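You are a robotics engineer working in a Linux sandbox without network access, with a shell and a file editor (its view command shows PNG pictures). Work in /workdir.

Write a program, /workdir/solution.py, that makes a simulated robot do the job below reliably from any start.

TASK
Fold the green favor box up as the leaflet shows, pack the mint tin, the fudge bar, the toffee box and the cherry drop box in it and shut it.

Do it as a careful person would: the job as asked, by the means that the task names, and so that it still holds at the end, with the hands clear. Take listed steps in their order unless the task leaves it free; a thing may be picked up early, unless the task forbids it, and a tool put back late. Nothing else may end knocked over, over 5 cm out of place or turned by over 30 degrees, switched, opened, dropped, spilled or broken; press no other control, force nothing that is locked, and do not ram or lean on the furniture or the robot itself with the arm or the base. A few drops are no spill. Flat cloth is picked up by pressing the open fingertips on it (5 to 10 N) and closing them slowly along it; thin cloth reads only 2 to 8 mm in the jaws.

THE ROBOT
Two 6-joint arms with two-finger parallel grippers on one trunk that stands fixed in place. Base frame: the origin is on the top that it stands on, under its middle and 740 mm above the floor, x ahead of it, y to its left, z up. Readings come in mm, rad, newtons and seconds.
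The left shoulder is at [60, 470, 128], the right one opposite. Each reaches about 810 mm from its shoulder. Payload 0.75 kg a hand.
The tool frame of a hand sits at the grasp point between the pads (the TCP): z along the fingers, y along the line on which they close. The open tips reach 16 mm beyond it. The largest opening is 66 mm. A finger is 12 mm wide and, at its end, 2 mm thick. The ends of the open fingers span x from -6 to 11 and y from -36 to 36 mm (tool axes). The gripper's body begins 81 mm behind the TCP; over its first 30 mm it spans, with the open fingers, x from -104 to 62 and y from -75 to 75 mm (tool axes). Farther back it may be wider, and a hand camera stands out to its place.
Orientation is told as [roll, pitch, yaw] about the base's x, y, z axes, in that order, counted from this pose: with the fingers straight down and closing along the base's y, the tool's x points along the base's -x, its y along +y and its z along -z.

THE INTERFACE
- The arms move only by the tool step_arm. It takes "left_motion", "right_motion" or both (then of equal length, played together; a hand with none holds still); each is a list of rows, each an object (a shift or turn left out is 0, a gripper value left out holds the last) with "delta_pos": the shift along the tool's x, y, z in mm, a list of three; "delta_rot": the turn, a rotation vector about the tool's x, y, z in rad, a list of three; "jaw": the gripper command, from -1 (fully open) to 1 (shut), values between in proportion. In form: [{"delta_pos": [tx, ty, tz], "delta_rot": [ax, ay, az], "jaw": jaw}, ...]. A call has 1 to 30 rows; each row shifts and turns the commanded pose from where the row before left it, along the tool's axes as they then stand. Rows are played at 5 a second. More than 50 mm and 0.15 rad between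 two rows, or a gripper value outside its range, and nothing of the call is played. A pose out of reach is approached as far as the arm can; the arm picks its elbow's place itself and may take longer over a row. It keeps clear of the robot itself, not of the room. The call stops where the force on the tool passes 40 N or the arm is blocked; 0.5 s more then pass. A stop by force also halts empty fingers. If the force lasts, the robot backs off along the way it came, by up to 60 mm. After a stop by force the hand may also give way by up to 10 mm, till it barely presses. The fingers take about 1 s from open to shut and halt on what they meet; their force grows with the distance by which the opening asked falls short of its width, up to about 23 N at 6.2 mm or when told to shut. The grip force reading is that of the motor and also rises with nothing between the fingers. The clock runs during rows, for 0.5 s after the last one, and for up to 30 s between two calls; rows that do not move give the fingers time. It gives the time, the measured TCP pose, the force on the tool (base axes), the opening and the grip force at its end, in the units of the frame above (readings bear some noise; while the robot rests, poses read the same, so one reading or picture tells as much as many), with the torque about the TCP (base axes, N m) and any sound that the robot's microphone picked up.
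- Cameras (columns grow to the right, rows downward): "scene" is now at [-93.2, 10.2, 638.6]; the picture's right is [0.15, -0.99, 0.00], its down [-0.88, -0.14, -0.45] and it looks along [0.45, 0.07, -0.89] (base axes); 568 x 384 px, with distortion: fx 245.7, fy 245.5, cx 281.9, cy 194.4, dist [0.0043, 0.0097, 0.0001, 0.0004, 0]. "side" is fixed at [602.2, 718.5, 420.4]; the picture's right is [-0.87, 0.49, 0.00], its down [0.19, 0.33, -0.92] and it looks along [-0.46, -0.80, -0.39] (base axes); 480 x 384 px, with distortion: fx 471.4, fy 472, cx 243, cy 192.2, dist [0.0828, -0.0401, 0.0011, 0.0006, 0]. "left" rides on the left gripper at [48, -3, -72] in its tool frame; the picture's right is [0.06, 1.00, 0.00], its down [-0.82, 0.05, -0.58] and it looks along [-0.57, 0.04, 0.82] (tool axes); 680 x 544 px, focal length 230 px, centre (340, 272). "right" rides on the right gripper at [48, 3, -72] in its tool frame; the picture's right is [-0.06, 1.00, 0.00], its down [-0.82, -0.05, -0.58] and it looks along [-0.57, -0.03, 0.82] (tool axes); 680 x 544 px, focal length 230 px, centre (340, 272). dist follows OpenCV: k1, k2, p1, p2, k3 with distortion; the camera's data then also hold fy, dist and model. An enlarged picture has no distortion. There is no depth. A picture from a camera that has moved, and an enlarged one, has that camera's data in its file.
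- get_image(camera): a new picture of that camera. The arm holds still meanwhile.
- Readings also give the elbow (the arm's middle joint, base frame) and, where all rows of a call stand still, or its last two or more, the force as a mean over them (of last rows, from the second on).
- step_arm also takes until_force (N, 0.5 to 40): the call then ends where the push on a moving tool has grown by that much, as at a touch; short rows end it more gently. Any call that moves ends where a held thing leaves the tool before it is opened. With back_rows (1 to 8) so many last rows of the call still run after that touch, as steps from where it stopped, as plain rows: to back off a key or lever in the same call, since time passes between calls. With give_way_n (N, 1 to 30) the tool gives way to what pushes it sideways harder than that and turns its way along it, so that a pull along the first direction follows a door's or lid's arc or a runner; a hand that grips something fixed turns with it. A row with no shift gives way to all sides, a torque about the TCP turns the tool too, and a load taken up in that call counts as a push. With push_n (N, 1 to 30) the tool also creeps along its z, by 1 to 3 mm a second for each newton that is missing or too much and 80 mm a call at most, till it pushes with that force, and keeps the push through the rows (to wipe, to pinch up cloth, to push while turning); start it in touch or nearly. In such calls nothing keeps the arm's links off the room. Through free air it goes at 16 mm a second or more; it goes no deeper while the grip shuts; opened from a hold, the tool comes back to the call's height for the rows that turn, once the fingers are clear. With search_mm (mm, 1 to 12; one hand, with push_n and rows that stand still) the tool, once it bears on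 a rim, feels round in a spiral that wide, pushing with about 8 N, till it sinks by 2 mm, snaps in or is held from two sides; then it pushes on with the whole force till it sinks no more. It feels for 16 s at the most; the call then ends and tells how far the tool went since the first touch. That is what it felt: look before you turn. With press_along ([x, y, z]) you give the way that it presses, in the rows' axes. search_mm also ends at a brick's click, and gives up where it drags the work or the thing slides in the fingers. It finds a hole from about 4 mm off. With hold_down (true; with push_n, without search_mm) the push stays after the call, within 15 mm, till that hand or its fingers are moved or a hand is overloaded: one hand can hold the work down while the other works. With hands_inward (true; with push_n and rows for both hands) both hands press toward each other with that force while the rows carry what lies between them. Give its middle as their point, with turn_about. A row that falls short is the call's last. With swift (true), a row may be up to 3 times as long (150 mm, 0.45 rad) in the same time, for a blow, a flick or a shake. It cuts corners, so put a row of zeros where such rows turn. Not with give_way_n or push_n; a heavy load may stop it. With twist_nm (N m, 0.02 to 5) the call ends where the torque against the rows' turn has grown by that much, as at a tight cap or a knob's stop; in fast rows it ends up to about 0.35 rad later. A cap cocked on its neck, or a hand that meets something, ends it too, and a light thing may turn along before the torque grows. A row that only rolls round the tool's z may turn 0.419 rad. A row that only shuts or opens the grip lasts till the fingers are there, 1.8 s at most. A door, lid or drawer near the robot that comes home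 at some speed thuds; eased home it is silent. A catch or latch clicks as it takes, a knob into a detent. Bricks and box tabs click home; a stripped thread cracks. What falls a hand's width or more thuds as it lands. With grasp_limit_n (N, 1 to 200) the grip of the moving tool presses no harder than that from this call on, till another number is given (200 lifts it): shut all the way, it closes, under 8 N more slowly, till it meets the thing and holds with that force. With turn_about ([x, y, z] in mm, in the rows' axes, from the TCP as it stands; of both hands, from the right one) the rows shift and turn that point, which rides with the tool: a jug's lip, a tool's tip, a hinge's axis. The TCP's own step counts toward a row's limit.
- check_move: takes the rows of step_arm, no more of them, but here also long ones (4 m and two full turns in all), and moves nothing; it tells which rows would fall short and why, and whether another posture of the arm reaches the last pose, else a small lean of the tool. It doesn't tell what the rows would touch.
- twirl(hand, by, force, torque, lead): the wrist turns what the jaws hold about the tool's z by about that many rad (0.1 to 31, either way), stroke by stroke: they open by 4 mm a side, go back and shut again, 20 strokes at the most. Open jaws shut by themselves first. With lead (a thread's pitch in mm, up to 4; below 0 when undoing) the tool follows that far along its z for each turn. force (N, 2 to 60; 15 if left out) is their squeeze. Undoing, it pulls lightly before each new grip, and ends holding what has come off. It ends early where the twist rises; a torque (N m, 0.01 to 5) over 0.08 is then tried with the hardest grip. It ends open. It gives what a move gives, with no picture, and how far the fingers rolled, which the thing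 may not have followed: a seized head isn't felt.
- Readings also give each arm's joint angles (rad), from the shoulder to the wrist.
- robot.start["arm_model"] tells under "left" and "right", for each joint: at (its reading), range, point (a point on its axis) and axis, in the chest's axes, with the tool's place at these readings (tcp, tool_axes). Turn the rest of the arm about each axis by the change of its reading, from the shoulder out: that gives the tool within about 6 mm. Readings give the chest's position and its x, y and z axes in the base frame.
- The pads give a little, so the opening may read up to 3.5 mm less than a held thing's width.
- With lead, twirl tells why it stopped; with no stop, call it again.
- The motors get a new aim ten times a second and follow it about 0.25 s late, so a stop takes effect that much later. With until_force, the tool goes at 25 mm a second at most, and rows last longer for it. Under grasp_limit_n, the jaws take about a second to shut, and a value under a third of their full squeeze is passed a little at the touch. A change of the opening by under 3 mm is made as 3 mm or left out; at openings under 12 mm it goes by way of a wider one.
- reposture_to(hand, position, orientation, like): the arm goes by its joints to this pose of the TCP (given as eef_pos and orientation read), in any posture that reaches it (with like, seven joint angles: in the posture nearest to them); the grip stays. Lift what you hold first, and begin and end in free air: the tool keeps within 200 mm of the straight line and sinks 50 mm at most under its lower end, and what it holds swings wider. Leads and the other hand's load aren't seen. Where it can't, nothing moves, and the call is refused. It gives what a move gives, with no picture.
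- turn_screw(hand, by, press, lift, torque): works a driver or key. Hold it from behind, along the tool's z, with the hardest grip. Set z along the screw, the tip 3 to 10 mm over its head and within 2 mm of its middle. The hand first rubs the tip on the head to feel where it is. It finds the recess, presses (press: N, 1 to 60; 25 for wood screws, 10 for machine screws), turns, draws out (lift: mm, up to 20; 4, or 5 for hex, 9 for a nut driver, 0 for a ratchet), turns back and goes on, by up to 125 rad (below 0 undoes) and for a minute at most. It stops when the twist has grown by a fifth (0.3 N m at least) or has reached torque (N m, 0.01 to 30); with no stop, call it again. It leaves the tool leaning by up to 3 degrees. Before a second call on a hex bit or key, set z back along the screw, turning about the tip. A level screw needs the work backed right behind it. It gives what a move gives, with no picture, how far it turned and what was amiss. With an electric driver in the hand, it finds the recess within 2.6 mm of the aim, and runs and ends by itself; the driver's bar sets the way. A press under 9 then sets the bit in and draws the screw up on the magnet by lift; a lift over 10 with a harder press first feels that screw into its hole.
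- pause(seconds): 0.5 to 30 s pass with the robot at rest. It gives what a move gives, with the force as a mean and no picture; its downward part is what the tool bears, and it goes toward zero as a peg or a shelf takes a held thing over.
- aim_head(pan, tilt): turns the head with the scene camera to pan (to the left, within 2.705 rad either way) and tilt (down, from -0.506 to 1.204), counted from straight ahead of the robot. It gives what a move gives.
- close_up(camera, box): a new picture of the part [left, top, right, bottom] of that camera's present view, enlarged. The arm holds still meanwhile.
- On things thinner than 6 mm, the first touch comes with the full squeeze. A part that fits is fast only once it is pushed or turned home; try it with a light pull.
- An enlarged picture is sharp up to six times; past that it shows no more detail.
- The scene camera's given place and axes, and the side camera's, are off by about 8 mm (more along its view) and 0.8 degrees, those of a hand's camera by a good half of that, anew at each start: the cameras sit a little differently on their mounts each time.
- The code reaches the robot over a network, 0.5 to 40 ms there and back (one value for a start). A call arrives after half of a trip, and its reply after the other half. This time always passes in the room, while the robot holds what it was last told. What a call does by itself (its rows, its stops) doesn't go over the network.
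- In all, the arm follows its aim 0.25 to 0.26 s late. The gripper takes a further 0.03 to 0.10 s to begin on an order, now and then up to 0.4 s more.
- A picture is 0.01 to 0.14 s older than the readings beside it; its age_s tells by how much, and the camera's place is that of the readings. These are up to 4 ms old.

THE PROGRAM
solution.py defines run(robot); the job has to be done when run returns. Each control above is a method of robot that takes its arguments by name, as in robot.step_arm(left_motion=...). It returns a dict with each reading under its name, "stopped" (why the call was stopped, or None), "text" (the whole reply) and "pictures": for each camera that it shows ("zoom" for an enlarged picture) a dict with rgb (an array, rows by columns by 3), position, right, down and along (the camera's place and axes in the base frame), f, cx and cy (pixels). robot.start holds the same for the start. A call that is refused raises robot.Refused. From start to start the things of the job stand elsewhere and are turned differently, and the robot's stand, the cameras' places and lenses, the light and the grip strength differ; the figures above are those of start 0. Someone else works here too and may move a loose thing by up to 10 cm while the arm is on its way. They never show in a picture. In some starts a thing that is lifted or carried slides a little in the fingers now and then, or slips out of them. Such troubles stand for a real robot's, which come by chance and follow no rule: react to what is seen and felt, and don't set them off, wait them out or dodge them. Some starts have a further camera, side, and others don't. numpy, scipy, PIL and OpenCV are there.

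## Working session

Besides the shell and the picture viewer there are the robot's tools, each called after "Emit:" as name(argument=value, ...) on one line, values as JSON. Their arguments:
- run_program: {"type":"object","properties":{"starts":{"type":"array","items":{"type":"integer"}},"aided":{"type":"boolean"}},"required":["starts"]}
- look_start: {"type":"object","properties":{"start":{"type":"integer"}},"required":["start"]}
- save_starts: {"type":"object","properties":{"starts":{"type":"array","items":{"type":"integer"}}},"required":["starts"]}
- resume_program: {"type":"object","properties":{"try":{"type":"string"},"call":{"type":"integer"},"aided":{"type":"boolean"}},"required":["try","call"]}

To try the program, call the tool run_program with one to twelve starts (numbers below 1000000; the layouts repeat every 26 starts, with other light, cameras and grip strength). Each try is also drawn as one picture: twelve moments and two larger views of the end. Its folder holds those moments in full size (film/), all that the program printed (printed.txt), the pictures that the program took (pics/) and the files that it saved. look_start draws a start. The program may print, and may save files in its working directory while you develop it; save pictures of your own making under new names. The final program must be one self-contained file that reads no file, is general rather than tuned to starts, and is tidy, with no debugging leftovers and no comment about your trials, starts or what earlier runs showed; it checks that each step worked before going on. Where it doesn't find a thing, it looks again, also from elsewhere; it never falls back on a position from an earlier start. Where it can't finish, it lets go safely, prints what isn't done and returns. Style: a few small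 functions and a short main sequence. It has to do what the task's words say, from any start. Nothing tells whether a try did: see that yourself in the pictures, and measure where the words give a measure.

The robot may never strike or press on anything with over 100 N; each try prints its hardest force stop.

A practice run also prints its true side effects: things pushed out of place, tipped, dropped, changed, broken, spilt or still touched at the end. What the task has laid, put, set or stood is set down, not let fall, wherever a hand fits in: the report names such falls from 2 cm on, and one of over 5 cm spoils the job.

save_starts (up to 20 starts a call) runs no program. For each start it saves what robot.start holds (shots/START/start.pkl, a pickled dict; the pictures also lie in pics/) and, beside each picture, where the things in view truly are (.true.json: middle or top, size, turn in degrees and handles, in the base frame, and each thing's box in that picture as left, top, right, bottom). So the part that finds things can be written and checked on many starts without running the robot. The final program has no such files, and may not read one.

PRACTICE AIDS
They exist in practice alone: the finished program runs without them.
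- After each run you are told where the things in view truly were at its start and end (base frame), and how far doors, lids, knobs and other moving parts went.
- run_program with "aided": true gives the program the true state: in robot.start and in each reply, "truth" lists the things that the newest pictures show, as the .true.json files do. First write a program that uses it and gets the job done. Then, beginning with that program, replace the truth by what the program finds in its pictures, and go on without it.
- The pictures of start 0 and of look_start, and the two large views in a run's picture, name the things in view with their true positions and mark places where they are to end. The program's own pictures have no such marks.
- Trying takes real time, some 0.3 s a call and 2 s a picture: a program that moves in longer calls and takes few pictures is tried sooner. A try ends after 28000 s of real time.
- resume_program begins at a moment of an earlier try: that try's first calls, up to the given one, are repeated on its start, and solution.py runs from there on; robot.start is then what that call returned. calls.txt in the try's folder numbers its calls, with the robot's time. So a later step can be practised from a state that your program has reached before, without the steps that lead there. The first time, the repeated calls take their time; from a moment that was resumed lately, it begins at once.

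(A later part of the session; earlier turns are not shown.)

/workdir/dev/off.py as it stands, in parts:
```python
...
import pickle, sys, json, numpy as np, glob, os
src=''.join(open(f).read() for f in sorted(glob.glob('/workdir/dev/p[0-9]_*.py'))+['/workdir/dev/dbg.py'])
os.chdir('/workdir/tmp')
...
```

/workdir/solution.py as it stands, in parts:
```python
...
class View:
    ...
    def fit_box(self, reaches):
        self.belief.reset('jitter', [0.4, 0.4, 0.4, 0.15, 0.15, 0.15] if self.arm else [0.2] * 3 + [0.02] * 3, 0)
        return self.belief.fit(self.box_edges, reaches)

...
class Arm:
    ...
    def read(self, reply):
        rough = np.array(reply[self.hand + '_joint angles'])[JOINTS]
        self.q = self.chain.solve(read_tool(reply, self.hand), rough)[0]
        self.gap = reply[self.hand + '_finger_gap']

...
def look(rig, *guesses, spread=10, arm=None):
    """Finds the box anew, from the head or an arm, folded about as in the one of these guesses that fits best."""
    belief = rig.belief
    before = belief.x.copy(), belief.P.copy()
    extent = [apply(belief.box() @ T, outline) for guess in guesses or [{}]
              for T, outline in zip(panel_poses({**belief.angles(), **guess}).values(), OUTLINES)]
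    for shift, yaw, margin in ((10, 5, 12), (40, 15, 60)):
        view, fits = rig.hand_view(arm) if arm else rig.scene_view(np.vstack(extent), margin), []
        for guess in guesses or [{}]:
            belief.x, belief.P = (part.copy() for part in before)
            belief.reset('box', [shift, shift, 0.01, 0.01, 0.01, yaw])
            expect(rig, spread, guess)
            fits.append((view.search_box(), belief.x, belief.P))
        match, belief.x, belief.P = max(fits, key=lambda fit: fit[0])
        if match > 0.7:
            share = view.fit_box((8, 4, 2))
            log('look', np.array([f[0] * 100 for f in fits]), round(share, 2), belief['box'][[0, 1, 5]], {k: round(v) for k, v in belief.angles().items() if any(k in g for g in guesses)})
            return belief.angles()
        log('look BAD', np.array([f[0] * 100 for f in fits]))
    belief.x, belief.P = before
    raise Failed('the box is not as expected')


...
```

```bash
cd /workdir; cat dev/p6_pack.py dev/p7_lid.py dev/p8_run.py
```

```text
# ---------------------------------------------------------------- packing

GRIP_HEIGHT, CARRY_HEIGHT, HALF_TURN = 6.0, 32.0, np.array([0, 0, 180])
# Where each sweet is let down in the box, in the order of packing. The first two are then pushed to the back wall.
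SLOT = {'mint tin': (-5, 40), 'fudge bar': (-8, -37), 'toffee box': (8, -38.5), 'cherry drop box': (11, 37.5)}


def over(place, height):
    """The upright grasp across a sweet that lies at x, y with its length along a bearing."""
    return grasp((*place[:2], height), place[2], 0)


def offset(place, other):
    """The least shift and turn from one place of a sweet to another."""
    x, y, bearing = np.subtract(place, other)
    return np.array([x, y, (bearing + 90) % 180 - 90])


def table_views(rig):
    """Pairs of views of the table on either side of the box: from the head, then from the hands."""
    yield [rig.scene_view([(x, arm.side * y, 0) for x in (-40, rig.edge) for y in (40, 580)]) for arm in rig.arms]
    for bearing in (135, 30, 240):
        goals = {arm: grasp((230, 290 * arm.side, 150), bearing * arm.side, 5) for arm in rig.arms}
        rig.swing(goals, gap=rig.both(OPEN))
        yield [rig.hand_view(arm) for arm in rig.arms]


def in_box(rig, place):
    return (np.abs(apply(np.linalg.inv(rig.belief.box()), (*place, 0))[:2]) < (FLOOR_X, FLOOR_Y)).all()


def on_table(rig, place):
    """Whether a place is on the table, and neither in the box nor under the robot's trunk."""
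    return (-50 < place[0] < rig.edge and rig.ends[0] < place[1] < rig.ends[1]
            and np.hypot(*place) > 70 and not in_box(rig, place))


def survey(rig, names):
    """Finds sweets on the table. A poor sight of one near its known place only confirms that place."""
    best = {name: (0, None) for name in names}
    for views in table_views(rig):
        for name in names:
            sights = [find_sweet(view, name, partial(on_table, rig)) for view in views]
            best[name] = max(best[name], *sights, key=lambda sight: sight[0])
        if min(score for score, _ in best.values()) > 0.82:
            break
    for name, (score, place) in best.items():
        versus(rig, 'survey', name, score, place)
        if score < 0.5:
            raise Failed(f'the {name} is not in sight')
        if score > 0.82 or name not in rig.sweets or np.hypot(*(place - rig.sweets[name])[:2]) > 35:
            rig.sweets[name] = place


def confirm(rig, arm, name, place):
    """The exact place of a sweet under an open hand, if it still lies about where it was."""
    score, seen = find_sweet(rig.hand_view(arm), name, partial(on_table, rig)); versus(rig, 'hover', name, score, seen)
    if score > 0.82:
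        rig.sweets[name] = seen
    if score < 0.6 or np.abs(offset(seen, place)).max() > 12:
        raise Failed(f'the {name} is not where it was')
    return place + offset(seen, place)


def card_at(way):
    return np.vstack([apply(pose((x, y, 0)) @ turn(Z, yaw), EDGE_POINT[::3]) for x, y, yaw in way])


def swept(rig):
    """Points of the table that the card and the folding hands will pass over."""
    square, turned = (rig.edge - OVERHANG, 0, 0), (rig.edge - OVERHANG - 4, 0, -180)
    way = [*np.linspace(rig.belief['box'][[0, 1, 5]], square, 6), *half_turn(square, turned), *np.linspace(turned, HOME, 4)]
    hands = [(HOME[0] + x, side * y, 0) for x in (-37, 13) for side in (1, -1) for y in range(200, 360, 25)]
    return np.vstack([card_at(way), hands])


def room(name, place, points):
    """The distance between a sweet's outline and the nearest of the points."""
    local = apply(np.linalg.inv(over(place, 0)), points)[:, :2]
    return np.linalg.norm(np.maximum(np.abs(local) - np.array(SWEETS[name][:2]) / 2, 0), axis=1).min()


def free_spot(rig, arm, name, bearing, points):
    """The nearest place in easy reach where a sweet has room."""
    rings = [(*(place[:2] + polar((0, 0), 45, angle)), 0) for other, place in rig.sweets.items() if other != name
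             for angle in range(0, 360, 30)]
    points = np.vstack([points, *rings])
    spots = [np.array([x, arm.side * y, bearing]) for x in range(15, int(rig.edge) - 44, 10) for y in range(160, 560, 10)
             if np.hypot(*((x, arm.side * y) - arm.chain.points[0][:2])) > 205]
    return min(spots, key=lambda spot: np.hypot(*(spot - rig.sweets[name])[:2]) - 100 * min(room(name, spot, points), 25))


def slide(rig, arm, touch, goal):
    """Sets the fingertips on a sweet, lower till it bears them, and slides it along."""
    rig.grip({arm: 16})
    press(rig, {arm: touch}, 3, clear=20); state(rig, 'pressed')
    for _ in range(3):
        if arm.tip()[2, 3] < arm.goal[2, 3]:
            rig.move({arm: [raised(arm.goal, -1.5)]}, push={arm: arm.push}); state(rig, 'lower')
    rig.move({arm: [raised(goal, arm.goal[2, 3] - goal[2, 3])]}, speed=45, push={arm: arm.push}); state(rig, 'drawn')
    lift_off(rig, arm, height=70)


def draw_out(rig, arm, name):
    """Slides a sweet away from the arm's base under the fingertips: there the hand cannot stand across it."""
    place = rig.sweets[name]
    away = unit(place[:2] - arm.chain.points[0][:2])
    for lean in (5, 15, 25, 35, 45):
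        touch = grasp((*(place[:2] + 3 * away), SWEET_HEIGHT + lean / 11), np.degrees(np.arctan2(*away[::-1])), lean, 180)
        if rig.clear(arm, [raised(pose((*(-5 * away), 0)) @ touch, z) for z in (70, 50, 30, 15, -4)]):
            break
    else:
        raise Failed(f'the {name} lies out of reach')
    card = np.vstack([apply(T, EDGE_POINT[EDGE_PANEL == k]) for k, T in enumerate(rig.belief.panels())])
    spot = free_spot(rig, arm, name, place[2], card)
    rig.swing({arm: raised(touch, 60)}, gap={arm: OPEN})
    rig.move({arm: [raised(touch, 30)]})
    seen = confirm(rig, arm, name, place)
    slide(rig, arm, *(pose((*(at - place)[:2], 0)) @ touch for at in (seen, spot)))
    rig.sweets[name] = spot
    stand_by(rig, arm)


def wrist_roll(arm, place):
    try:
        return arm.posture_for(over(place, GRIP_HEIGHT))[5]
    except Failed:
        return 10


def grasp_for(rig, arm, place, then):
    """The grasp on a sweet that turns the wrist least on the way to its next place, if the arm can make one."""
    inward = arm.chain.points[0][:2] - place[:2]
    for option in sorted((place, place + HALF_TURN), key=lambda p: abs(wrist_roll(arm, p) - wrist_roll(arm, then))):
        nearer = option + (*(12 * unit(inward)), 0)
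        if np.linalg.norm(inward) > 178 and wrist_roll(arm, nearer) < 10 \
                and rig.clear(arm, [over(nearer, z) for z in (80, 60, 40, 25, 12, 0)]):
            return option


def check_hold(arm, name):
    if not -5 < arm.gap - SWEETS[name][1] < 2:
        raise Failed(f'the {name} is not in the hand')


def take(rig, arm, name, then):
    """Grips a sweet and lifts it a little."""
    place = grasp_for(rig, arm, rig.sweets[name], then)
    if place is None:
        draw_out(rig, arm, name)
        raise Failed(f'the {name} lay too near the arm')
    rig.swing({arm: over(place, 80)}, gap={arm: OPEN})
    for height in (45, 25):
        rig.move({arm: [over(place, height)]}, speed=80)
        place = confirm(rig, arm, name, place)
    rig.move({arm: [over(place, 24)]}, speed=60)
    rig.settle(arm, within=1.2)
    rig.move({arm: [over(place, GRIP_HEIGHT)]}, speed=25)
    rig.settle(arm, within=1.5)
    rig.grip({arm: 0}); state(rig, 'gripped')
    check_hold(arm, name)
    arm.taken_from = place
    rig.move({arm: [over(place, CARRY_HEIGHT)]}, speed=60)


def set_down(rig, arm, name, spot, level):
    """Lets a held sweet down at a spot, allowing for how it sits in the fingers."""
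    check_hold(arm, name)
    tip = arm.tip()[:3]
    heights = tip[2, 3] - GRIP_HEIGHT + np.array([0, SWEET_HEIGHT])
    score, seen = find_sweet(rig.hand_view(arm), name, lambda place: np.hypot(*(place - tip[:2, 3])) < 35, heights); versus(rig, 'in hand', name, score, seen)
    along = np.clip((seen[:2] - tip[:2, 3]) @ tip[:2, 0], -15, 15) if score > 0.7 else 0
    down = over(spot, level + GRIP_HEIGHT) @ pose((-along, 0, 0)); log('along', round(along, 1))
    rig.move({arm: [raised(down, 20)]}, speed=80)
    rig.settle(arm)
    rig.move({arm: [down]}, speed=40); state(rig, 'down')
    arm.taken_from = None
    rig.grip({arm: SWEETS[name][1] + 4})
    rig.move({arm: [raised(down, 25)]}, speed=80)


def in_the_way(rig):
    points = swept(rig)
    return [name for name, place in rig.sweets.items() if room(name, place, points) < 12]


def clear_table(rig):
    """Moves the sweets that lie where the box will be folded."""
    if not rig.sweets:
        survey(rig, SWEETS)
    for name in in_the_way(rig):
        arm = rig.nearer(rig.sweets[name])
        spot = free_spot(rig, arm, name, -90 * arm.side, swept(rig)); log('spot', name, spot)
        spot = min(spot, spot + HALF_TURN, key=lambda option: abs(wrist_roll(arm, option)))
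        take(rig, arm, name, spot)
        rig.swing({arm: over(spot, CARRY_HEIGHT)})
        set_down(rig, arm, name, spot, 0)
        rig.sweets[name] = spot
        retreat(rig)


def table_is_clear(rig):
    survey(rig, SWEETS)
    return not in_the_way(rig)


def shove(rig, arm, name):
    """Pushes a sweet in the box against the back wall with the shut fingers."""
    (x, y), width = SLOT[name], SWEETS[name][1]
    ahead, home = (rig.belief.box() @ over((a, y, 90 * arm.facing), 9) for a in (x + width / 2 + 12, width - 50))
    rig.move({arm: [raised(arm.goal, 1), raised(ahead, 25)]}, gap={arm: 0}, speed=40)
    rig.move({arm: [ahead, home]}, speed=50); state(rig, 'shoved')
    rig.move({arm: [raised(between(home, ahead, 0.2), 10)]})


def find_in_box(rig, name):
    """A sweet's place in the box frame, if it lies in the box. Only its top is lit there."""
    box, top = rig.belief.box(), CARD + SWEET_HEIGHT
    view = rig.scene_view(apply(box, [(x, y, z) for x in (-90, 90) for y in (-140, 140) for z in (0, WALL)]))
    score, place = find_sweet(view, name, partial(in_box, rig), (top - 1, top)); log('  in box', name, round(score, 2))
    if score > 0.5:
        return np.r_[apply(np.linalg.inv(box), (*place[:2], 0))[:2], place[2] - rig.belief['box'][5]]


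def arrange(rig, name, place):
    """Slides a sweet that lies amiss in the box to its place."""
    box, (x, y) = rig.belief.box(), SLOT[name]
    arm = rig.nearer(apply(box, (x, y, 0)))
    goal = np.array([x, y, 90 * arm.facing])
    start = goal + offset(place, goal)
    start[:2] = np.clip(start[:2], (-24, -62), (24, 62))
    touch, goal = (box @ over(at, CARD + SWEET_HEIGHT) for at in (start, goal))
    rig.swing({arm: raised(touch, 70)})
    slide(rig, arm, touch, goal)
    if x < 0:
        shove(rig, arm, name)


def pack(rig, name):
    if rig.amiss is not None:
        return arrange(rig, name, rig.amiss)
    survey(rig, [name])
    arm, box, (x, y) = rig.nearer(rig.sweets[name]), rig.belief.box(), SLOT[name]
    door, spot = (np.r_[apply(box, (x, b, 0))[:2], rig.belief['box'][5] + 90 * arm.facing] for b in (170 * arm.facing, y))
    take(rig, arm, name, spot)
    rig.swing({arm: over(door, CARRY_HEIGHT)})
    check_hold(arm, name)
    rig.move({arm: [over(door, 72), over(spot, 72)]})
    set_down(rig, arm, name, spot, CARD + (4 if x > 0 else 0))
    if x < 0:
        shove(rig, arm, name)


def is_packed(rig, name):
    """Whether a sweet lies in its row, clear of where the tuck and the wings go."""
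    look(rig, {'lid': rig.belief['lid'][0]}, spread=4)
    rig.amiss = place = find_in_box(rig, name); log('   at', place)
    if place is None:
        return False
    corners = sweet_corners(name, place)
    x, y = corners[:, 0].max(), np.abs(corners[:, 1]).max()
    if x < (44 if SLOT[name][0] > 0 else SWEETS[name][1] - 45) and y < 82 and abs(place[1] - SLOT[name][1]) < 15:
        rig.amiss = None
        del rig.sweets[name]
    return rig.amiss is None


# ---------------------------------------------------------------- shutting

def on_panel(rig, name, angles, T):
    """A pose told on the flat blank, as it rides on a panel when the box is folded to these angles."""
    box = rig.belief.box()
    return box @ panel_poses({**rig.belief.angles(), **angles})[name] @ np.linalg.inv(box) @ T


def by_flap(rig, arm, flap, lid, fold):
    """The pinch on the tuck or a wing."""
    grip = arm.at((-234, 48, CARD / 2), 116, 90, 90) if flap == 'tuck' else arm.at((-168, 100, CARD / 2), 130, 90, -90)
    return on_panel(rig, flap, {'lid': lid, flap: fold}, grip)


def over_crease(rig, arm, flap, lid, slant, gap):
    """The pose with one fingertip on the lid and the other beyond a flap's crease."""
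    if flap == 'tuck':
        grip = arm.at((-183.4, 0, 0), 180, 90 + slant, -90, gap) @ turn(Y, -20)
    else:
        grip = arm.at((-183, 54, 0), 90, 90 + slant, 90, gap) @ turn(Y, -10)
    return on_panel(rig, 'lid', {'lid': lid}, grip)


def span(fold):
    """The slant and the gap with which fingers over a crease hold its flap at an angle."""
    chord = polar((28, CARD / 2), 30, fold, CARD / 2)
    return np.degrees(np.arctan2(*chord)), np.hypot(*chord)


def take_flap(rig, arm, flap, lid):
    grip = by_flap(rig, arm, flap, lid, rig.belief[flap][0])
    rig.swing({arm: backed(grip, 85)}, gap={arm: 50})
    rig.move({arm: [grip]}, speed=80)
    rig.settle(arm, within=1.5)
    pinch(rig, arm); full(rig, 'took')


def crease(rig, arm, flap, lid):
    """Bends a flap just past square. It springs half way back, and so will bear on its wall in the box."""
    if rig.belief[flap] < 40:
        rig.move({arm: [by_flap(rig, arm, flap, lid, fold) for fold in np.linspace(rig.belief[flap][0], 112, 9)[1:]]}, speed=60); full(rig, flap)
        rig.move({arm: [by_flap(rig, arm, flap, lid, fold) for fold in (95, 78, 60)]}, speed=60)
        expect(rig, 3, {flap: 55})


def reach_over(rig, arm, flap, lid):
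    slant, gap = span(55)
    T = over_crease(rig, arm, flap, lid - 3, slant, gap + 8)
    rig.swing({arm: backed(T, 70)}, gap={arm: gap + 8})
    rig.move({arm: [T]}, speed=80)
    rig.settle(arm, within=1.2); full(rig, 'over')


def hold_in(rig, flaps, lid, *folds, push=-Z):
    for slant, gap in map(span, folds):
        rig.move({arm: [over_crease(rig, arm, flap, lid, slant, gap)] for arm, flap in flaps.items()},
                 speed=25, gap={arm: gap - 1.5 for arm in flaps}, push={arm: push for arm in flaps}); full(rig, f'in {gap:.0f}')


def bend_flaps(rig):
    """Creases the tuck and the wings, and brings the lid forward by the wings."""
    left, right = rig.arms
    lid = rig.belief['lid'][0]
    take_flap(rig, right, own(right, 'wing'), lid)
    if rig.belief['tuck'] < 40:
        take_flap(rig, left, 'tuck', lid)
        crease(rig, left, 'tuck', lid)
        let_go(rig, left, gap=24); full(rig, 'let go')
    take_flap(rig, left, own(left, 'wing'), lid)
    for arm in rig.arms:
        crease(rig, arm, own(arm, 'wing'), lid)
    rig.move({arm: [by_flap(rig, arm, own(arm, 'wing'), angle, 60) for angle in np.linspace(lid, 20, 6)[1:]]
              for arm in rig.arms}, speed=60, push={arm: -2 * Z for arm in rig.arms}); full(rig, 'forward')
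    expect(rig, 3, {'lid': 18})


def lead_wings_in(rig):
    """Holds the wings in and lowers the lid till they are between the side walls."""
    wings = {arm: own(arm, 'wing') for arm in rig.arms}
    for arm in rig.arms[::-1]:
        let_go(rig, arm, gap=24); full(rig, 'let go')
        stand_by(rig, arm)
        reach_over(rig, arm, wings[arm], 18)
        hold_in(rig, {arm: wings[arm]}, 18, 68)
    hold_in(rig, wings, 18, 85, 100)
    rig.move({arm: [over_crease(rig, arm, flap, lid, *span(100)) for lid in (27, 36, 45, 55)] for arm, flap in wings.items()},
             speed=40, push={arm: -3 * Z for arm in wings}); state(rig, 'wings'); ckpt(rig, 'wings')
    expect(rig, 3, {'lid': 52, 'wing+': 90, 'wing-': 90})


def leave_wing(rig, arm):
    if not arm.is_aside:
        hold_in(rig, {arm: own(arm, 'wing')}, 53, 80)
        rig.move({arm: [backed(arm.goal, 70)]}); full(rig, 'let go')


def lead_tuck_in(rig):
    """Holds the tuck in and lowers the lid home, with the other hand as a stop behind the box."""
    left, right = rig.arms
    forward, lid = rig.belief.box()[:3, 0], rig.belief['lid'][0]
    leave_wing(rig, left)
    reach_over(rig, left, 'tuck', lid)
    hold_in(rig, {left: 'tuck'}, lid, 55)
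    leave_wing(rig, right)
    stop = right.at((-62, 5, 42), 155, 24, -155)
    behind = pose(-12 * forward) @ stop
    rig.swing({right: backed(behind, 60)}, gap={right: 50})
    rig.move({right: [behind]}, speed=80)
    rig.move({right: [stop]}, speed=25); state(rig, 'stop')
    hold_in(rig, {left: 'tuck'}, 52, 72, 88, 100, 110, 120, push=-0.7 * forward - 2 * Z)
    slant, gap = span(120)
    rig.move({left: [over_crease(rig, left, 'tuck', lid, slant, gap) for lid in (63, 71)]}, speed=40,
             push={left: -0.7 * forward - 3 * Z}); state(rig, 'in')
    rig.move({left: [over_crease(rig, left, 'tuck', *step, gap) for step in ((72, 55), (74, 78), (82, 98), (91, 102))],
              right: [stop, stop, behind, behind]}, speed=40, push={left: -4 * Z}); full(rig, 'shut')
    lift_off(rig, left, right); state(rig, 'off')
    stand_by(rig, right)


def press_lid(rig):
    arm = rig.left
    spot = arm.at((35, 0, WALL + CARD), 90, 10)
    rig.swing({arm: raised(spot, 60)}, gap={arm: 24})
    press(rig, {arm: spot}, 4); state(rig, 'press')
    rig.wait(1)
    lift_off(rig, arm); state(rig, 'off')


def shut_lid(rig):
    """Takes the lid on from wherever it stands."""
    if rig.belief['lid'] < 40:
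        bend_flaps(rig)
        lead_wings_in(rig)
    if rig.belief['lid'] < 72:
        lead_tuck_in(rig)
    press_lid(rig)


def is_shut(rig):
    """Looks from above, then from the side: only there does a lid that is ajar show."""
    def flaps(lid, tuck, wings):
        return {'lid': lid, 'tuck': tuck, 'wing+': wings, 'wing-': wings}

    lowered = flaps(90, 88, 88), flaps(64, 55, 88), flaps(50, 55, 55)
    if look(rig, *lowered, flaps(0, 55, 55), flaps(-40, 55, 55), flaps(-40, 0, 0))['lid'] > 40:
        rig.swing({rig.left: rig.left.at((0, 165, 75), 90, 60)}, gap={rig.left: OPEN})
        look(rig, *lowered, spread=6, arm=rig.left)
        stand_by(rig, rig.left)
    return rig.belief['lid'] > 84 and min(rig.belief['wing+'], rig.belief['wing-']) > 70


# ---------------------------------------------------------------- the job

def free_hands(rig):
    """Lets go of whatever the hands are at. A sweet that is still in a hand is put back first."""
    for arm in rig.arms:
        place, arm.taken_from = arm.taken_from, None
        with suppress(Failed):
            if place is not None:
                rig.grip({arm: 0})
                if arm.gap > 10:
                    rise(rig, arm, 72)
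                    rig.swing({arm: over(place, 72)})
                    rig.move({arm: [over(place, GRIP_HEIGHT)]}, speed=60)
            if not arm.is_aside:
                let_go(rig, arm, gap=min(arm.gap + 20, OPEN))


def carry_out(rig, act, is_done, tries):
    for _ in range(tries):
        try:
            act(rig)
        except Failed as trouble:
            print('Trouble:', trouble); log('TROUBLE', trouble); state(rig, 'trouble')
            free_hands(rig)
        retreat(rig)
        if is_done(rig):
            return
        log('NOT DONE')
    raise Failed(f'no success in {tries} tries')


STEPS = [
    ('find the box', calibrate, is_calibrated, 2),
    ('make room on the table', clear_table, table_is_clear, 10),
    ('lay the box to the edge', square_up, is_square, 3),
    ('fold the front wall', raise_front, front_stands, 3),
    ('turn the box round', turn_round, is_turned, 3),
    ('fold the back wall', raise_back, back_stands, 3),
    ('fold the ears', fold_ears, ears_are_in, 3),
    ('fold the side walls', fold_sides, sides_stand, 3),
    ('lock the tabs', lock_sides, tabs_have_clicked, 3),
    *((f'pack the {name}', partial(pack, name=name), partial(is_packed, name=name), 7) for name in SLOT),
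    ('shut the lid', shut_lid, is_shut, 4),
]


def run(robot):
    rig = Rig(robot)
    for k, (_, act, is_done, tries) in enumerate(STEPS):
        try:
            carry_out(rig, act, is_done, tries)
        except (Failed, robot.Refused) as trouble:
            with suppress(Failed, robot.Refused):
                free_hands(rig)
                retreat(rig)
            print(f'Stopped: {trouble}. Not done:', '; '.join(step[0] for step in STEPS[k:]))
            return
    print('The box is folded, packed and shut.')
```

```bash
cd /workdir; cat dev/dbg.py dev/stages.py dev/mk.sh dev/sum.sh dev/lg.sh; ls dev; ls runs | tail -8
```

```text
# ---- development only
import pickle, sys, time, os
np.set_printoptions(precision=1, suppress=True, linewidth=220)
LOG = open('log.txt', 'w') if __name__ != '__main__' else sys.stdout
def log(*a):
    print(*a, file=LOG); LOG.flush()
def overlay(view, name=None):
    im = view.picture.rgb[..., ::-1].copy()
    which, locate, normal = view.outline()
    for u, v in locate(): im[int(v + .5), int(u + .5)] = (0, 0, 255)
    if name: cv2.imwrite(name, im)
    return im
def true_box(truth):
    M={'left front ear':(79.1,-113.4),'right front ear':(79.1,113.4),'left outer wall':(0,-120.1),'right outer wall':(0,120.1),'left wall top':(0,-149.8),'right wall top':(0,149.8),'left inner wall':(0,-179.1),'right inner wall':(0,179.1),'left back ear':(-79.1,-113.4),'right back ear':(-79.1,113.4),'':(0,0)}
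    A=[];B=[]
    for t in truth:
        n=t['name'][len('green favor box '):]
        if t['name'].startswith('green') and n in M: A.append(complex(*M[n]));B.append(complex(*t['centre'][:2]))
    A=np.array(A);B=np.array(B); r=((B-B.mean())*np.conj(A-A.mean())).sum(); r/=abs(r); o=B.mean()-r*A.mean()
    return np.array([o.real,o.imag,np.degrees(np.angle(r))])
TN = {'front wall':'front','back wall':'back','lid':'lid'}
for w_, m_ in (('left','-'),('right','+')):
    TN.update({w_+' front ear':'front ear'+m_, w_+' back ear':'back ear'+m_, w_+' outer wall':'outer'+m_, w_+' wall top':'top'+m_, w_+' inner wall':'inner'+m_, w_+' lid wing':'wing'+m_})
def truth_line(reply):
    out = []
    for t in reply.get('truth') or []:
        n = t['name'][len('green favor box '):]
        if t['name'] == 'green favor box': out.insert(0, f"box{t['centre']}y{t['yaw']-90:.0f}t{t['tilt']}")
        elif 'now' in t and abs(t['now']) > 0.5: out.append(f"{TN.get(n, n)}={t['now']:.0f}")
    return ' '.join(out)
class Counted:
    def __init__(self, robot, n=0):
        self.r, self.n, self.start, self.last, self.moved = robot, n, robot.start, robot.start, robot.start
        self.Refused = robot.Refused
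    def __getattr__(self, k):
        def f(**a):
            self.n += 1; self.last = getattr(self.r, k)(**a)
            if 'left_force' in self.last: self.moved = self.last
            if 'sound' in self.last['text'] or 'click' in self.last['text']: log('  SOUND', [l for l in self.last['text'].split('\n') if 'sound' in l or 'click' in l])
            if k == 'step_arm' and 'short' in self.last['text']: log('  SHORT', [l[:200] for l in self.last['text'].split('\n') if 'short' in l])
            return self.last
        return f
def ckpt(rig, name):
    robot = rig.robot; rig.robot = None
    d = dict(n=robot.n, rig={k: v for k, v in rig.__dict__.items() if k not in ('belief', 'arms', 'left', 'right', 'scene')}, scene=rig.scene.__dict__,
             x=rig.belief.x, P=rig.belief.P, start=rig.first, arms=[{k: v for k, v in a.__dict__.items() if k not in ('belief', 'chain')} for a in rig.arms])
    pickle.dump(d, open(f'ck_{name}.pkl', 'wb')); rig.robot = robot; log('CKPT', name, 'call', robot.n, 't', robot.moved['time_s'])
def fresh(robot):
    rig = Rig(Counted(robot)); rig.first = robot.start; return rig
def restore(robot, path):
    d = pickle.load(open(path, 'rb'))
    class F: start = d['start']
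    rig = Rig(F); rig.__dict__.update(d['rig']); rig.robot = Counted(robot, d['n']); rig.belief.x, rig.belief.P = d['x'], d['P']; rig.scene.__dict__ = d['scene']
    for a, s in zip(rig.arms, d['arms']): s.pop('goal', 0); a.__dict__.update(s)
    return rig
SNAPS = []; SNAP = False
LAST = {}
def state(rig, tag=''):
    B = np.linalg.inv(rig.belief.box()); I = lambda v: ','.join(str(int(round(x))) for x in v)
    arms = [f"{a.hand[0].upper()} {I((B @ a.tip())[:3, 3])} e{I(B[:3,:3] @ (a.tip() - a.goal)[:3, 3])} F{I(rig.robot.moved[a.hand + '_force'])} g{a.gap:.0f}" for a in rig.arms if a.tip()[2, 3] < 160]
    now = truth_now(rig.robot.last); new = {k: v for k, v in now.items() if np.abs(np.subtract(LAST.get(k, 0), v)).max() > 1.4}; LAST.update(new)
    log(f'{tag:8s}', *arms, '|', *[f'{k}={I(np.atleast_1d(v))}' for k, v in new.items()])
def truth_now(reply):
    out = {}
    for t in reply.get('truth') or []:
        n = t['name'][len('green favor box '):]
        if t['name'] == 'green favor box': out['box'] = (*t['centre'], t['yaw'] - 90, t['tilt'])
        elif 'now' in t: out[TN.get(n, n)] = t['now']
        elif not t['name'].startswith('green') and 'yaw' in t: out[t['name'][:5]] = (*t['centre'], t['yaw'])
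    return out
def snap(rig, tag='', at=(0, 0, 30), size=330, cams=('side', 'scene')):
    if not SNAP: return state(rig, tag)
    P = apply(rig.belief.box(), at); ims = []
    for cam in cams:
        if cam in HANDS:
            im = rig.robot.get_image(camera=cam)['pictures'][cam]['rgb']
        else:
            pic = rig.first['pictures'][cam]; H, W = pic['rgb'].shape[:2]; d = P - pic['position']; z = d @ pic['along']
            c = np.array([pic['cx'] + pic['f'] * (d @ pic['right']) / z, pic['cy'] + pic['f'] * (d @ pic['down']) / z]); w = min(W, size * pic['f'] / z); h = w * H / W
            x = float(np.clip(c[0] - w / 2, 0, W - w)); y = float(np.clip(c[1] - h / 2, 0, H - h))
            im = rig.robot.close_up(camera=cam, box=[x, y, x + w, y + h])['pictures']['zoom']['rgb']
        im = cv2.resize((255 * (im[..., ::-1] / 255.) ** .75).astype(np.uint8), (400, 300), interpolation=cv2.INTER_AREA)
        cv2.putText(im, tag, (4, 16), 0, .55, (0, 0, 255), 2); SNAPS.append(im)
    n = 4 if len(SNAPS) > 3 else len(SNAPS); L = SNAPS + [0 * SNAPS[0]] * (-len(SNAPS) % n)
    cv2.imwrite('snaps.png', np.vstack([np.hstack(L[i:i + n]) for i in range(0, len(L), n)]))
    state(rig, tag)
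def run(robot):
    import traceback
    try: experiment(robot)
    except Exception: log(traceback.format_exc()[-900:])
TRACE = []
_play = Rig.play
def play(self, rows, gap=None, **o):
    _play(self, rows, gap, **o)
    for arm in rows:
        TRACE.append(dict(hand=arm.hand, q=arm.q.copy(), aim=arm.aim.copy(), sent=arm.chain.solve(arm.command, arm.aim)[0], heading=arm.heading.copy(), push=arm.push.copy(), t=self.reply['time_s'], F=self.reply[arm.hand + '_force'], tip=arm.tip(), n=len(rows[arm])))
    if len(TRACE) % 20 < 2: pickle.dump(TRACE, open('trace.pkl', 'wb'))
Rig.play = play
FULL = False
def full(rig, tag):
    if not FULL and not tag.startswith('##'): return state(rig, tag)
    t = rig.robot.get_image(camera='side')['truth'] if 'side' in rig.first['pictures'] else []
    rig.robot.get_image(camera='scene'); rig.robot.last = {'truth': t + rig.robot.last['truth']}; state(rig, tag)
import itertools
from scipy.spatial import ConvexHull
def cube(x,y,z): return np.array(list(itertools.product(x,y,z)),float)
def hand_parts(gap):
    P = {}
    for s,n in ((1,'f+'),(-1,'f-')):
        g = gap/2
        P[n] = np.vstack([cube((-5.5,5.5),(g,g+2.5),(0,)), cube((-22,17.5),(g,g+24.5),(-50,))])*(1,s,1)
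        P[n+'u'] = np.vstack([cube((-22,17.5),(g+2,g+24.5),(-50,)), cube((-27,24),(g+3,g+27),(-68,)), cube((-24,18),(g,g+27),(-95,))])*(1,s,1)
    P['rail'] = cube((-24,20),(-75,75),(-95,-119)); P['motor'] = cube((-30,30),(-38,38),(-119,-216))
    P['d405'] = np.vstack([cube((-107,-60),(-23,23),(-100,-145)), cube((-20,),(-23,23),(-115,-150))]); P['cam'] = cube((26,60),(-19,19),(-76,-110))
    return {n: (ConvexHull(p).equations, np.vstack([p, (p[:, None] + p[None]).reshape(-1, 3) / 2])) for n, p in P.items()}
PPTS = []
for k_ in range(len(NAMES)):
    r_, c_ = np.nonzero(PANEL_MAP[::6, ::6] == k_); PPTS.append(np.vstack([np.c_[c_*6-280, r_*6-240, 0*r_+1.5], EDGE_POINT[EDGE_PANEL == k_]]))
def clearance(rig, ways, gaps, lim=15):
    pts = [apply(T, p) for T, p in zip(rig.belief.panels(), PPTS)]; own = np.concatenate([[k]*len(p) for k, p in enumerate(pts)]); pts = np.vstack(pts); worst = {}
    M = {a: hand_parts(max(a.gap, gaps.get(a, 0))) for a in rig.arms}
    n = len(next(iter(ways.values())))
    for i in range(n):
        Ts = {a: a.tip(ways[a][i] if a in ways else a.aim) for a in rig.arms}
        for a in ways:
            b = rig.arms[a is rig.left]; I = np.linalg.inv(Ts[a]); loc = apply(I, pts); oth = apply(I @ Ts[b], np.vstack([v for _, v in M[b].values()]))
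            for name, (eq, v) in M[a].items():
                d = (loc @ eq[:, :3].T + eq[:, 3]).max(1); w = apply(Ts[a], v)
                for what, dd in ((NAMES[own[d.argmin()]], d.min() - 1.5), ('table', w[:, 2].min() - 12), ('hand', (oth @ eq[:, :3].T + eq[:, 3]).max(1).min() - 10),
                                 ('pole', (np.hypot(w[:, 0] - 30 + 0.2 * w[:, 2], w[:, 1]) - np.where(w[:, 2] < 25, 45, 20)).min() - 10)):
                    key = (a.hand[0], what)
                    if dd < worst.get(key, (lim,))[0]: worst[key] = (round(dd), name, f'{i}/{n}')
    if worst: log('  CLOSE', worst)
_swing = Rig.swing
def swing(self, goals, gap=None):
    def spy(self_, plans, g=None, **o):
        Rig.play = play
        clearance(self, {a: [q for q, _ in p] for a, p in plans.items()}, gap or {}); play(self_, plans, g, **o)
    Rig.play = spy
    try: _swing(self, goals, gap)
    finally: Rig.play = play
Rig.swing = swing

def versus(rig, tag, name, score, place):
    t = [t for t in rig.robot.last.get('truth') or [] if t['name'] == name]
    e = '' if not t or place is None else np.r_[place[:2] - t[0]['centre'][:2], (place[2] - t[0]['yaw'] + 90) % 180 - 90]
    log(' ', tag, name[:5], round(score, 2), place, 'err', e)
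def tabs(rig, tag=''):
    n = truth_now(rig.robot.last); out = []
    for m in '+-':
        if all(k + m in n for k in ('outer', 'top', 'inner')):
            o, t, i = (n[k + m] for k in ('outer', 'top', 'inner')); a = np.radians(np.cumsum([o, t, i])); L = np.array([53, 7, 53])
            out.append(f"{m} {o:.1f} {t:.1f} {i:.1f} y{93.2 + L @ np.cos(a):.1f} z{1.5 + L @ np.sin(a):.1f}")
    log(f'   tab {tag:8s}', *out, 'clicks', rig.clicks, 'gaps', [round(a.gap, 1) for a in rig.arms])

TAGS = 'cal clear square front turned back ears sides locked mint fudge toffee cherry done'.split()
def go(rig, first='cal', last='done'):
    for tag, (_, act, is_done, tries) in list(zip(TAGS, STEPS))[TAGS.index(first):TAGS.index(last) + 1]:
        carry_out(rig, act, is_done, tries); state(rig, '## ' + tag); ckpt(rig, tag)
    log('   ALL', {k[:9]: int(round(v)) for k, v in LAST.items() if np.ndim(v) == 0 and abs(v) > 2})
#!/bin/bash
# usage: mk.sh < experiment
cd /workdir; cat dev/p[0-9]_*.py dev/dbg.py dev/stages.py - > solution.py
#!/bin/bash
# usage: sum.sh RUN [pattern]
cd /workdir; for d in runs/$(printf %03d $1)_start*; do echo "== $d"; grep -E "${2:-TROUBLE|NOT DONE|BAD|ALL|Error|Failed|^clicks|SHORT}" $d/log.txt | cut -c1-${W:-260}; done
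#!/bin/bash
# usage: lg.sh RUN START [from-regex]
cd /workdir; f=runs/$(printf %03d $1)_start$2/log.txt
sed -n "/${3:-.}/,\$p" $f | grep -v '^check\|^cal\|^  survey' | sed -E 's/ (leafl)=[-0-9,]+//g' | cut -c1-${W:-230}
base0.py
cal1.py
cal2.py
col.py
dbg.py
dry.py
ed.py
flat.py
fr1.py
last.sh
layouts.py
lg.sh
mk.sh
off.py
off1.py
old_p5.txt
p1_model.py
p2_see.py
p3_move.py
p4_cal.py
p5_fold.py
p6_pack.py
p7_lid.py
p8_run.py
rect.py
stages.py
sum.sh
tab.py
tip1.py
tip2.py
undef.py
061_start15
061_start17
061_start18
061_start19
062_start21
062_start22
062_start23
062_start25
```

```bash
cd /workdir; W=200 dev/sum.sh 62 '   at |in box' | head -60; cat dev/undef.py
```

```text
== runs/062_start21
  in box mint tin 0.96
   at [-31.6  44.2 270.3]
  in box fudge bar 0.9
   at [-37.2 -35.  270.2]
  in box toffee box 0
   at None
  in box toffee box 0
   at None
  in box toffee box 0.84
   at [  9.3 -38.9 270.3]
  in box cherry drop box 0.98
   at [  9.7  35.4 271. ]
== runs/062_start22
  in box mint tin 0.97
   at [-30.9  42.9 269.8]
  in box fudge bar 0.9
   at [-36.2 -35.7 269.7]
  in box toffee box 0.85
   at [  8.8 -38.2 269.9]
  in box cherry drop box 0.98
   at [ 10.5  34.5 270.1]
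== runs/062_start23
  in box mint tin 0.95
   at [-31.7  39.9 270. ]
  in box fudge bar 0.92
   at [-35.  -33.7 269.7]
  in box toffee box 0.9
   at [  7.3 -39.4 269.8]
  in box cherry drop box 0.98
   at [ 10.1  37.3 270.2]
== runs/062_start25
  in box mint tin 0.98
   at [-30.7  41.3 270.1]
  in box fudge bar 0.91
   at [-35.5 -34.9 270.3]
  in box toffee box 0.89
   at [ 11.1 -38.8 269.4]
  in box cherry drop box 0.98
   at [ 11.5  37.1 270.2]
import ast,sys,builtins
src=open(sys.argv[1]).read(); t=ast.parse(src); D=set(dir(builtins))
for n in ast.walk(t):
    if isinstance(n,(ast.FunctionDef,ast.ClassDef)): D.add(n.name)
    elif isinstance(n,ast.Name) and isinstance(n.ctx,ast.Store): D.add(n.id)
    elif isinstance(n,ast.arg): D.add(n.arg)
    elif isinstance(n,ast.alias): D.add((n.asname or n.name).split('.')[0])
    elif isinstance(n,ast.ExceptHandler) and n.name: D.add(n.name)
U={n.id for n in ast.walk(t) if isinstance(n,ast.Name) and isinstance(n.ctx,ast.Load)}|{n.attr for n in ast.walk(t) if isinstance(n,ast.Attribute)}
print('undefined',{n.id for n in ast.walk(t) if isinstance(n,ast.Name) and n.id not in D})
print('unused',[n.name for n in ast.walk(t) if isinstance(n,(ast.FunctionDef,ast.ClassDef)) and n.name not in U and not n.name.startswith('__')]+[x.id for n in t.body if isinstance(n,ast.Assign) for tg in n.targets for x in ast.walk(tg) if isinstance(x,ast.Name) and x.id not in U])
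```

```bash
cd /workdir; cat dev/p[0-9]_*.py | grep -nE "\b(log|state|full|snap|ckpt|versus|tabs)\(" | cut -c1-220
```

```text
134:PANEL_MAP = np.full((480, 560), -1, np.int32)
154:# Length, width and the range of hues, as an angle in the plane of log(red / green) and log(blue / green).
248:        red, green, blue = np.log(colour + 0.04).transpose(2, 0, 1)
438:        mount, light = self.arm.mount, gaussian_filter(np.log(self.picture.light + 10), 1)
652:                log('STOP', stop)
768:            log('cal', k, arm.hand, round(fingers, 2), round(blank, 2), rig.belief[arm.hand + ' tip'])
773:    log('scene', rig.belief['box'], 'edge', rig.edge, np.array(rig.ends))
858:            log('look', np.array([f[0] * 100 for f in fits]), round(share, 2), belief['box'][[0, 1, 5]], {k: round(v) for k, v in belief.angles().items() if any(k in g for g in guesses)})
860:        log('look BAD', np.array([f[0] * 100 for f in fits]))
871:    rig.grip({arm: 0 for arm in arms}); log('pinch', [arm.gap for arm in arms])
913:    state(rig, 'over')
938:    pinch(rig, arm); state(rig, 'gripped')
966:    rig.move({right: [wing(back, 0) for back in np.linspace(10, 80, 7)]}, speed=70, push={right: Z}); state(rig, '80')
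967:    rig.move({right: [wing(95, -15), wing(110, -33)]}, speed=40, push={right: 3 * forward - 2 * Z}); state(rig, '110')
968:    rig.move({right: [wing(123, -48), wing(137, -62)]}, speed=40, push={right: 2.5 * forward - 6 * Z}); full(rig, '137')
972:        rig.wait(2); state(rig, f'bear {force:.0f}')
974:    full(rig, 'waited')
976:    rig.grip({right: 50}); full(rig, 'open')
977:    rig.move({right: [wing(92, -42), wing(92, -42, 60)]}, speed=70); full(rig, 'out')
1018:    rig.wait(5); full(rig, name)
1020:    rig.move({arm: [backed(arm.goal, 30), raised(backed(arm.goal, 30), 40)]}); full(rig, 'rest')
1027:        hold_front(rig, other); state(rig, 'held')
1031:            rig.belief.x[rig.belief.index['box'][:2]] = HOME[:2]; state(rig, 'slid')
1036:        let_go(rig, other); state(rig, 'let go')
1056:    rig.grip({arm: 0}); full(rig, 'ear')
1057:    rig.move({arm: [ear(95)]}, speed=30, push={arm: -3 * Z}); full(rig, 'upright')
1058:    let_go(rig, arm); full(rig, 'righted')
1074:    rig.move({other: [raised(tilted, 4)]}, speed=30); full(rig, 'lifted')
1079:    rig.move({arm: [astride(arm, *polar((FLOOR_Y, 1.5), 89, a), 48, -48) for a in (55, 70, 85, 95)]}, speed=70); full(rig, 'up')
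1081:             speed=60); full(rig, 'down')
1083:        rig.move({arm: [astride(arm, 96, z, 1, gap)]}, speed=40, gap={arm: gap}); state(rig, f'gap {gap}')
1089:    rig.grip({arm: 0 for arm in arms}); tabs(rig, 'shut')
1090:    rig.move({arm: [astride(arm, 90, 8, lean) for lean in (-7, 0)] for arm in arms}, speed=8); state(rig, 'seated'); tabs(rig)
1130:    rig.wait(2); state(rig, 'pressed')
1131:    lift_off(rig, *rig.arms, height=40); tabs(rig, 'lifted')
1185:        versus(rig, 'survey', name, score, place)
1194:    score, seen = find_sweet(rig.hand_view(arm), name, partial(on_table, rig)); versus(rig, 'hover', name, score, seen)
1233:    press(rig, {arm: touch}, 3, clear=20); state(rig, 'pressed')
1236:            rig.move({arm: [raised(arm.goal, -1.5)]}, push={arm: arm.push}); state(rig, 'lower')
1237:    rig.move({arm: [raised(goal, arm.goal[2, 3] - goal[2, 3])]}, speed=45, push={arm: arm.push}); state(rig, 'drawn')
1297:    rig.grip({arm: 0}); state(rig, 'gripped')
1308:    score, seen = find_sweet(rig.hand_view(arm), name, lambda place: np.hypot(*(place - tip[:2, 3])) < 35, heights); versus(rig, 'in hand', name, score, seen)
1310:    down = over(spot, level + GRIP_HEIGHT) @ pose((-along, 0, 0)); log('along', round(along, 1))
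1313:    rig.move({arm: [down]}, speed=40); state(rig, 'down')
1330:        spot = free_spot(rig, arm, name, -90 * arm.side, swept(rig)); log('spot', name, spot)
1349:    rig.move({arm: [ahead, home]}, speed=50); state(rig, 'shoved')
1357:    score, place = find_sweet(view, name, partial(in_box, rig), (top - 1, top)); log('  in box', name, round(score, 2))
1394:    rig.amiss = place = find_in_box(rig, name); log('   at', place)
1439:    pinch(rig, arm); full(rig, 'took')
1445:        rig.move({arm: [by_flap(rig, arm, flap, lid, fold) for fold in np.linspace(rig.belief[flap][0], 112, 9)[1:]]}, speed=60); full(rig, flap)
1455:    rig.settle(arm, within=1.2); full(rig, 'over')
1461:                 speed=25, gap={arm: gap - 1.5 for arm in flaps}, push={arm: push for arm in flaps}); full(rig, f'in {gap:.0f}')
1472:        let_go(rig, left, gap=24); full(rig, 'let go')
1477:              for arm in rig.arms}, speed=60, push={arm: -2 * Z for arm in rig.arms}); full(rig, 'forward')
1485:        let_go(rig, arm, gap=24); full(rig, 'let go')
1491:             speed=40, push={arm: -3 * Z for arm in wings}); state(rig, 'wings'); ckpt(rig, 'wings')
1498:        rig.move({arm: [backed(arm.goal, 70)]}); full(rig, 'let go')
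1513:    rig.move({right: [stop]}, speed=25); state(rig, 'stop')
1517:             push={left: -0.7 * forward - 3 * Z}); state(rig, 'in')
1519:              right: [stop, stop, behind, behind]}, speed=40, push={left: -4 * Z}); full(rig, 'shut')
1520:    lift_off(rig, left, right); state(rig, 'off')
1528:    press(rig, {arm: spot}, 4); state(rig, 'press')
1530:    lift_off(rig, arm); state(rig, 'off')
1578:            print('Trouble:', trouble); log('TROUBLE', trouble); state(rig, 'trouble')
1583:        log('NOT DONE')
```

```bash
cd /workdir; cat > dev/final.py <<'E'
import ast, glob, re, sys
DEV = {'log', 'state', 'full', 'snap', 'ckpt', 'versus', 'tabs'}
src = ''.join(open(f).read() for f in sorted(glob.glob('/workdir/dev/p[0-9]_*.py')))
lines = src.split('\n')
cuts = [n for n in ast.walk(ast.parse(src)) if isinstance(n, ast.Expr) and isinstance(n.value, ast.Call)
        and isinstance(n.value.func, ast.Name) and n.value.func.id in DEV]
for n in sorted(cuts, key=lambda n: (-n.lineno, -n.col_offset)):
    assert n.lineno == n.end_lineno
    l = lines[n.lineno - 1]
    head, tail = l[:n.col_offset], l[n.end_col_offset:]
    if head.strip():
        lines[n.lineno - 1] = head.rstrip().rstrip(';') + tail
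    elif tail.strip():
        lines[n.lineno - 1] = head + tail.lstrip('; ')
    else:
        del lines[n.lineno - 1]
out = '\n'.join(lines).replace('share = view.fit_box((8, 4, 2))', 'view.fit_box((8, 4, 2))')
ast.parse(out)
open(sys.argv[1] if len(sys.argv) > 1 else '/workdir/solution.py', 'w').write(out)
for k, l in enumerate(out.split('\n'), 1):
    if len(l) > 120: print(k, len(l), l.strip()[:90])
print(out.count('\n'), 'lines')
E
python3 dev/final.py; python3 dev/undef.py solution.py; grep -n ";" solution.py | grep -v '"""' | head
```

```text
405 123 shown = (np.abs(facing) > 0.15) & (-sight @ camera[:3, 2] > 20) & ~hidden(inward, EDGE_PAN
709 125 arm.bias = np.where(back, -0.35 * FRICTION * arm.heading, arm.bias + 0.9 * error * matters
914 138 return look(rig, *({'front': wall, 'front ear+': ear, 'front ear-': ear} for wall, ear in 
1073 127 rig.move({arm: [astride(arm, y, z, lean, 48) for y, z, lean in ((103, 48, 48), (98, 38, 45
1201 124 way = [*np.linspace(rig.belief['box'][[0, 1, 5]], square, 6), *half_turn(square, turned), 
1217 121 spots = [np.array([x, arm.side * y, bearing]) for x in range(15, int(rig.edge) - 44, 10) f
1219 122 return min(spots, key=lambda spot: np.hypot(*(spot - rig.sweets[name])[:2]) - 100 * min(ro
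1238 122 touch = grasp((*(place[:2] + 3 * away), SWEET_HEIGHT + lean / 11), np.degrees(np.arctan2(*
1373 122 door, spot = (np.r_[apply(box, (x, b, 0))[:2], rig.belief['box'][5] + 90 * arm.facing] for
1437 128 rig.move({arm: [by_flap(rig, arm, flap, lid, fold) for fold in np.linspace(rig.belief[flap
1482 126 rig.move({arm: [over_crease(rig, arm, flap, lid, *span(100)) for lid in (27, 36, 45, 55)] 
1604 lines
undefined set()
unused ['run']
1602:            print(f'Stopped: {trouble}. Not done:', '; '.join(step[0] for step in STEPS[k:]))
```

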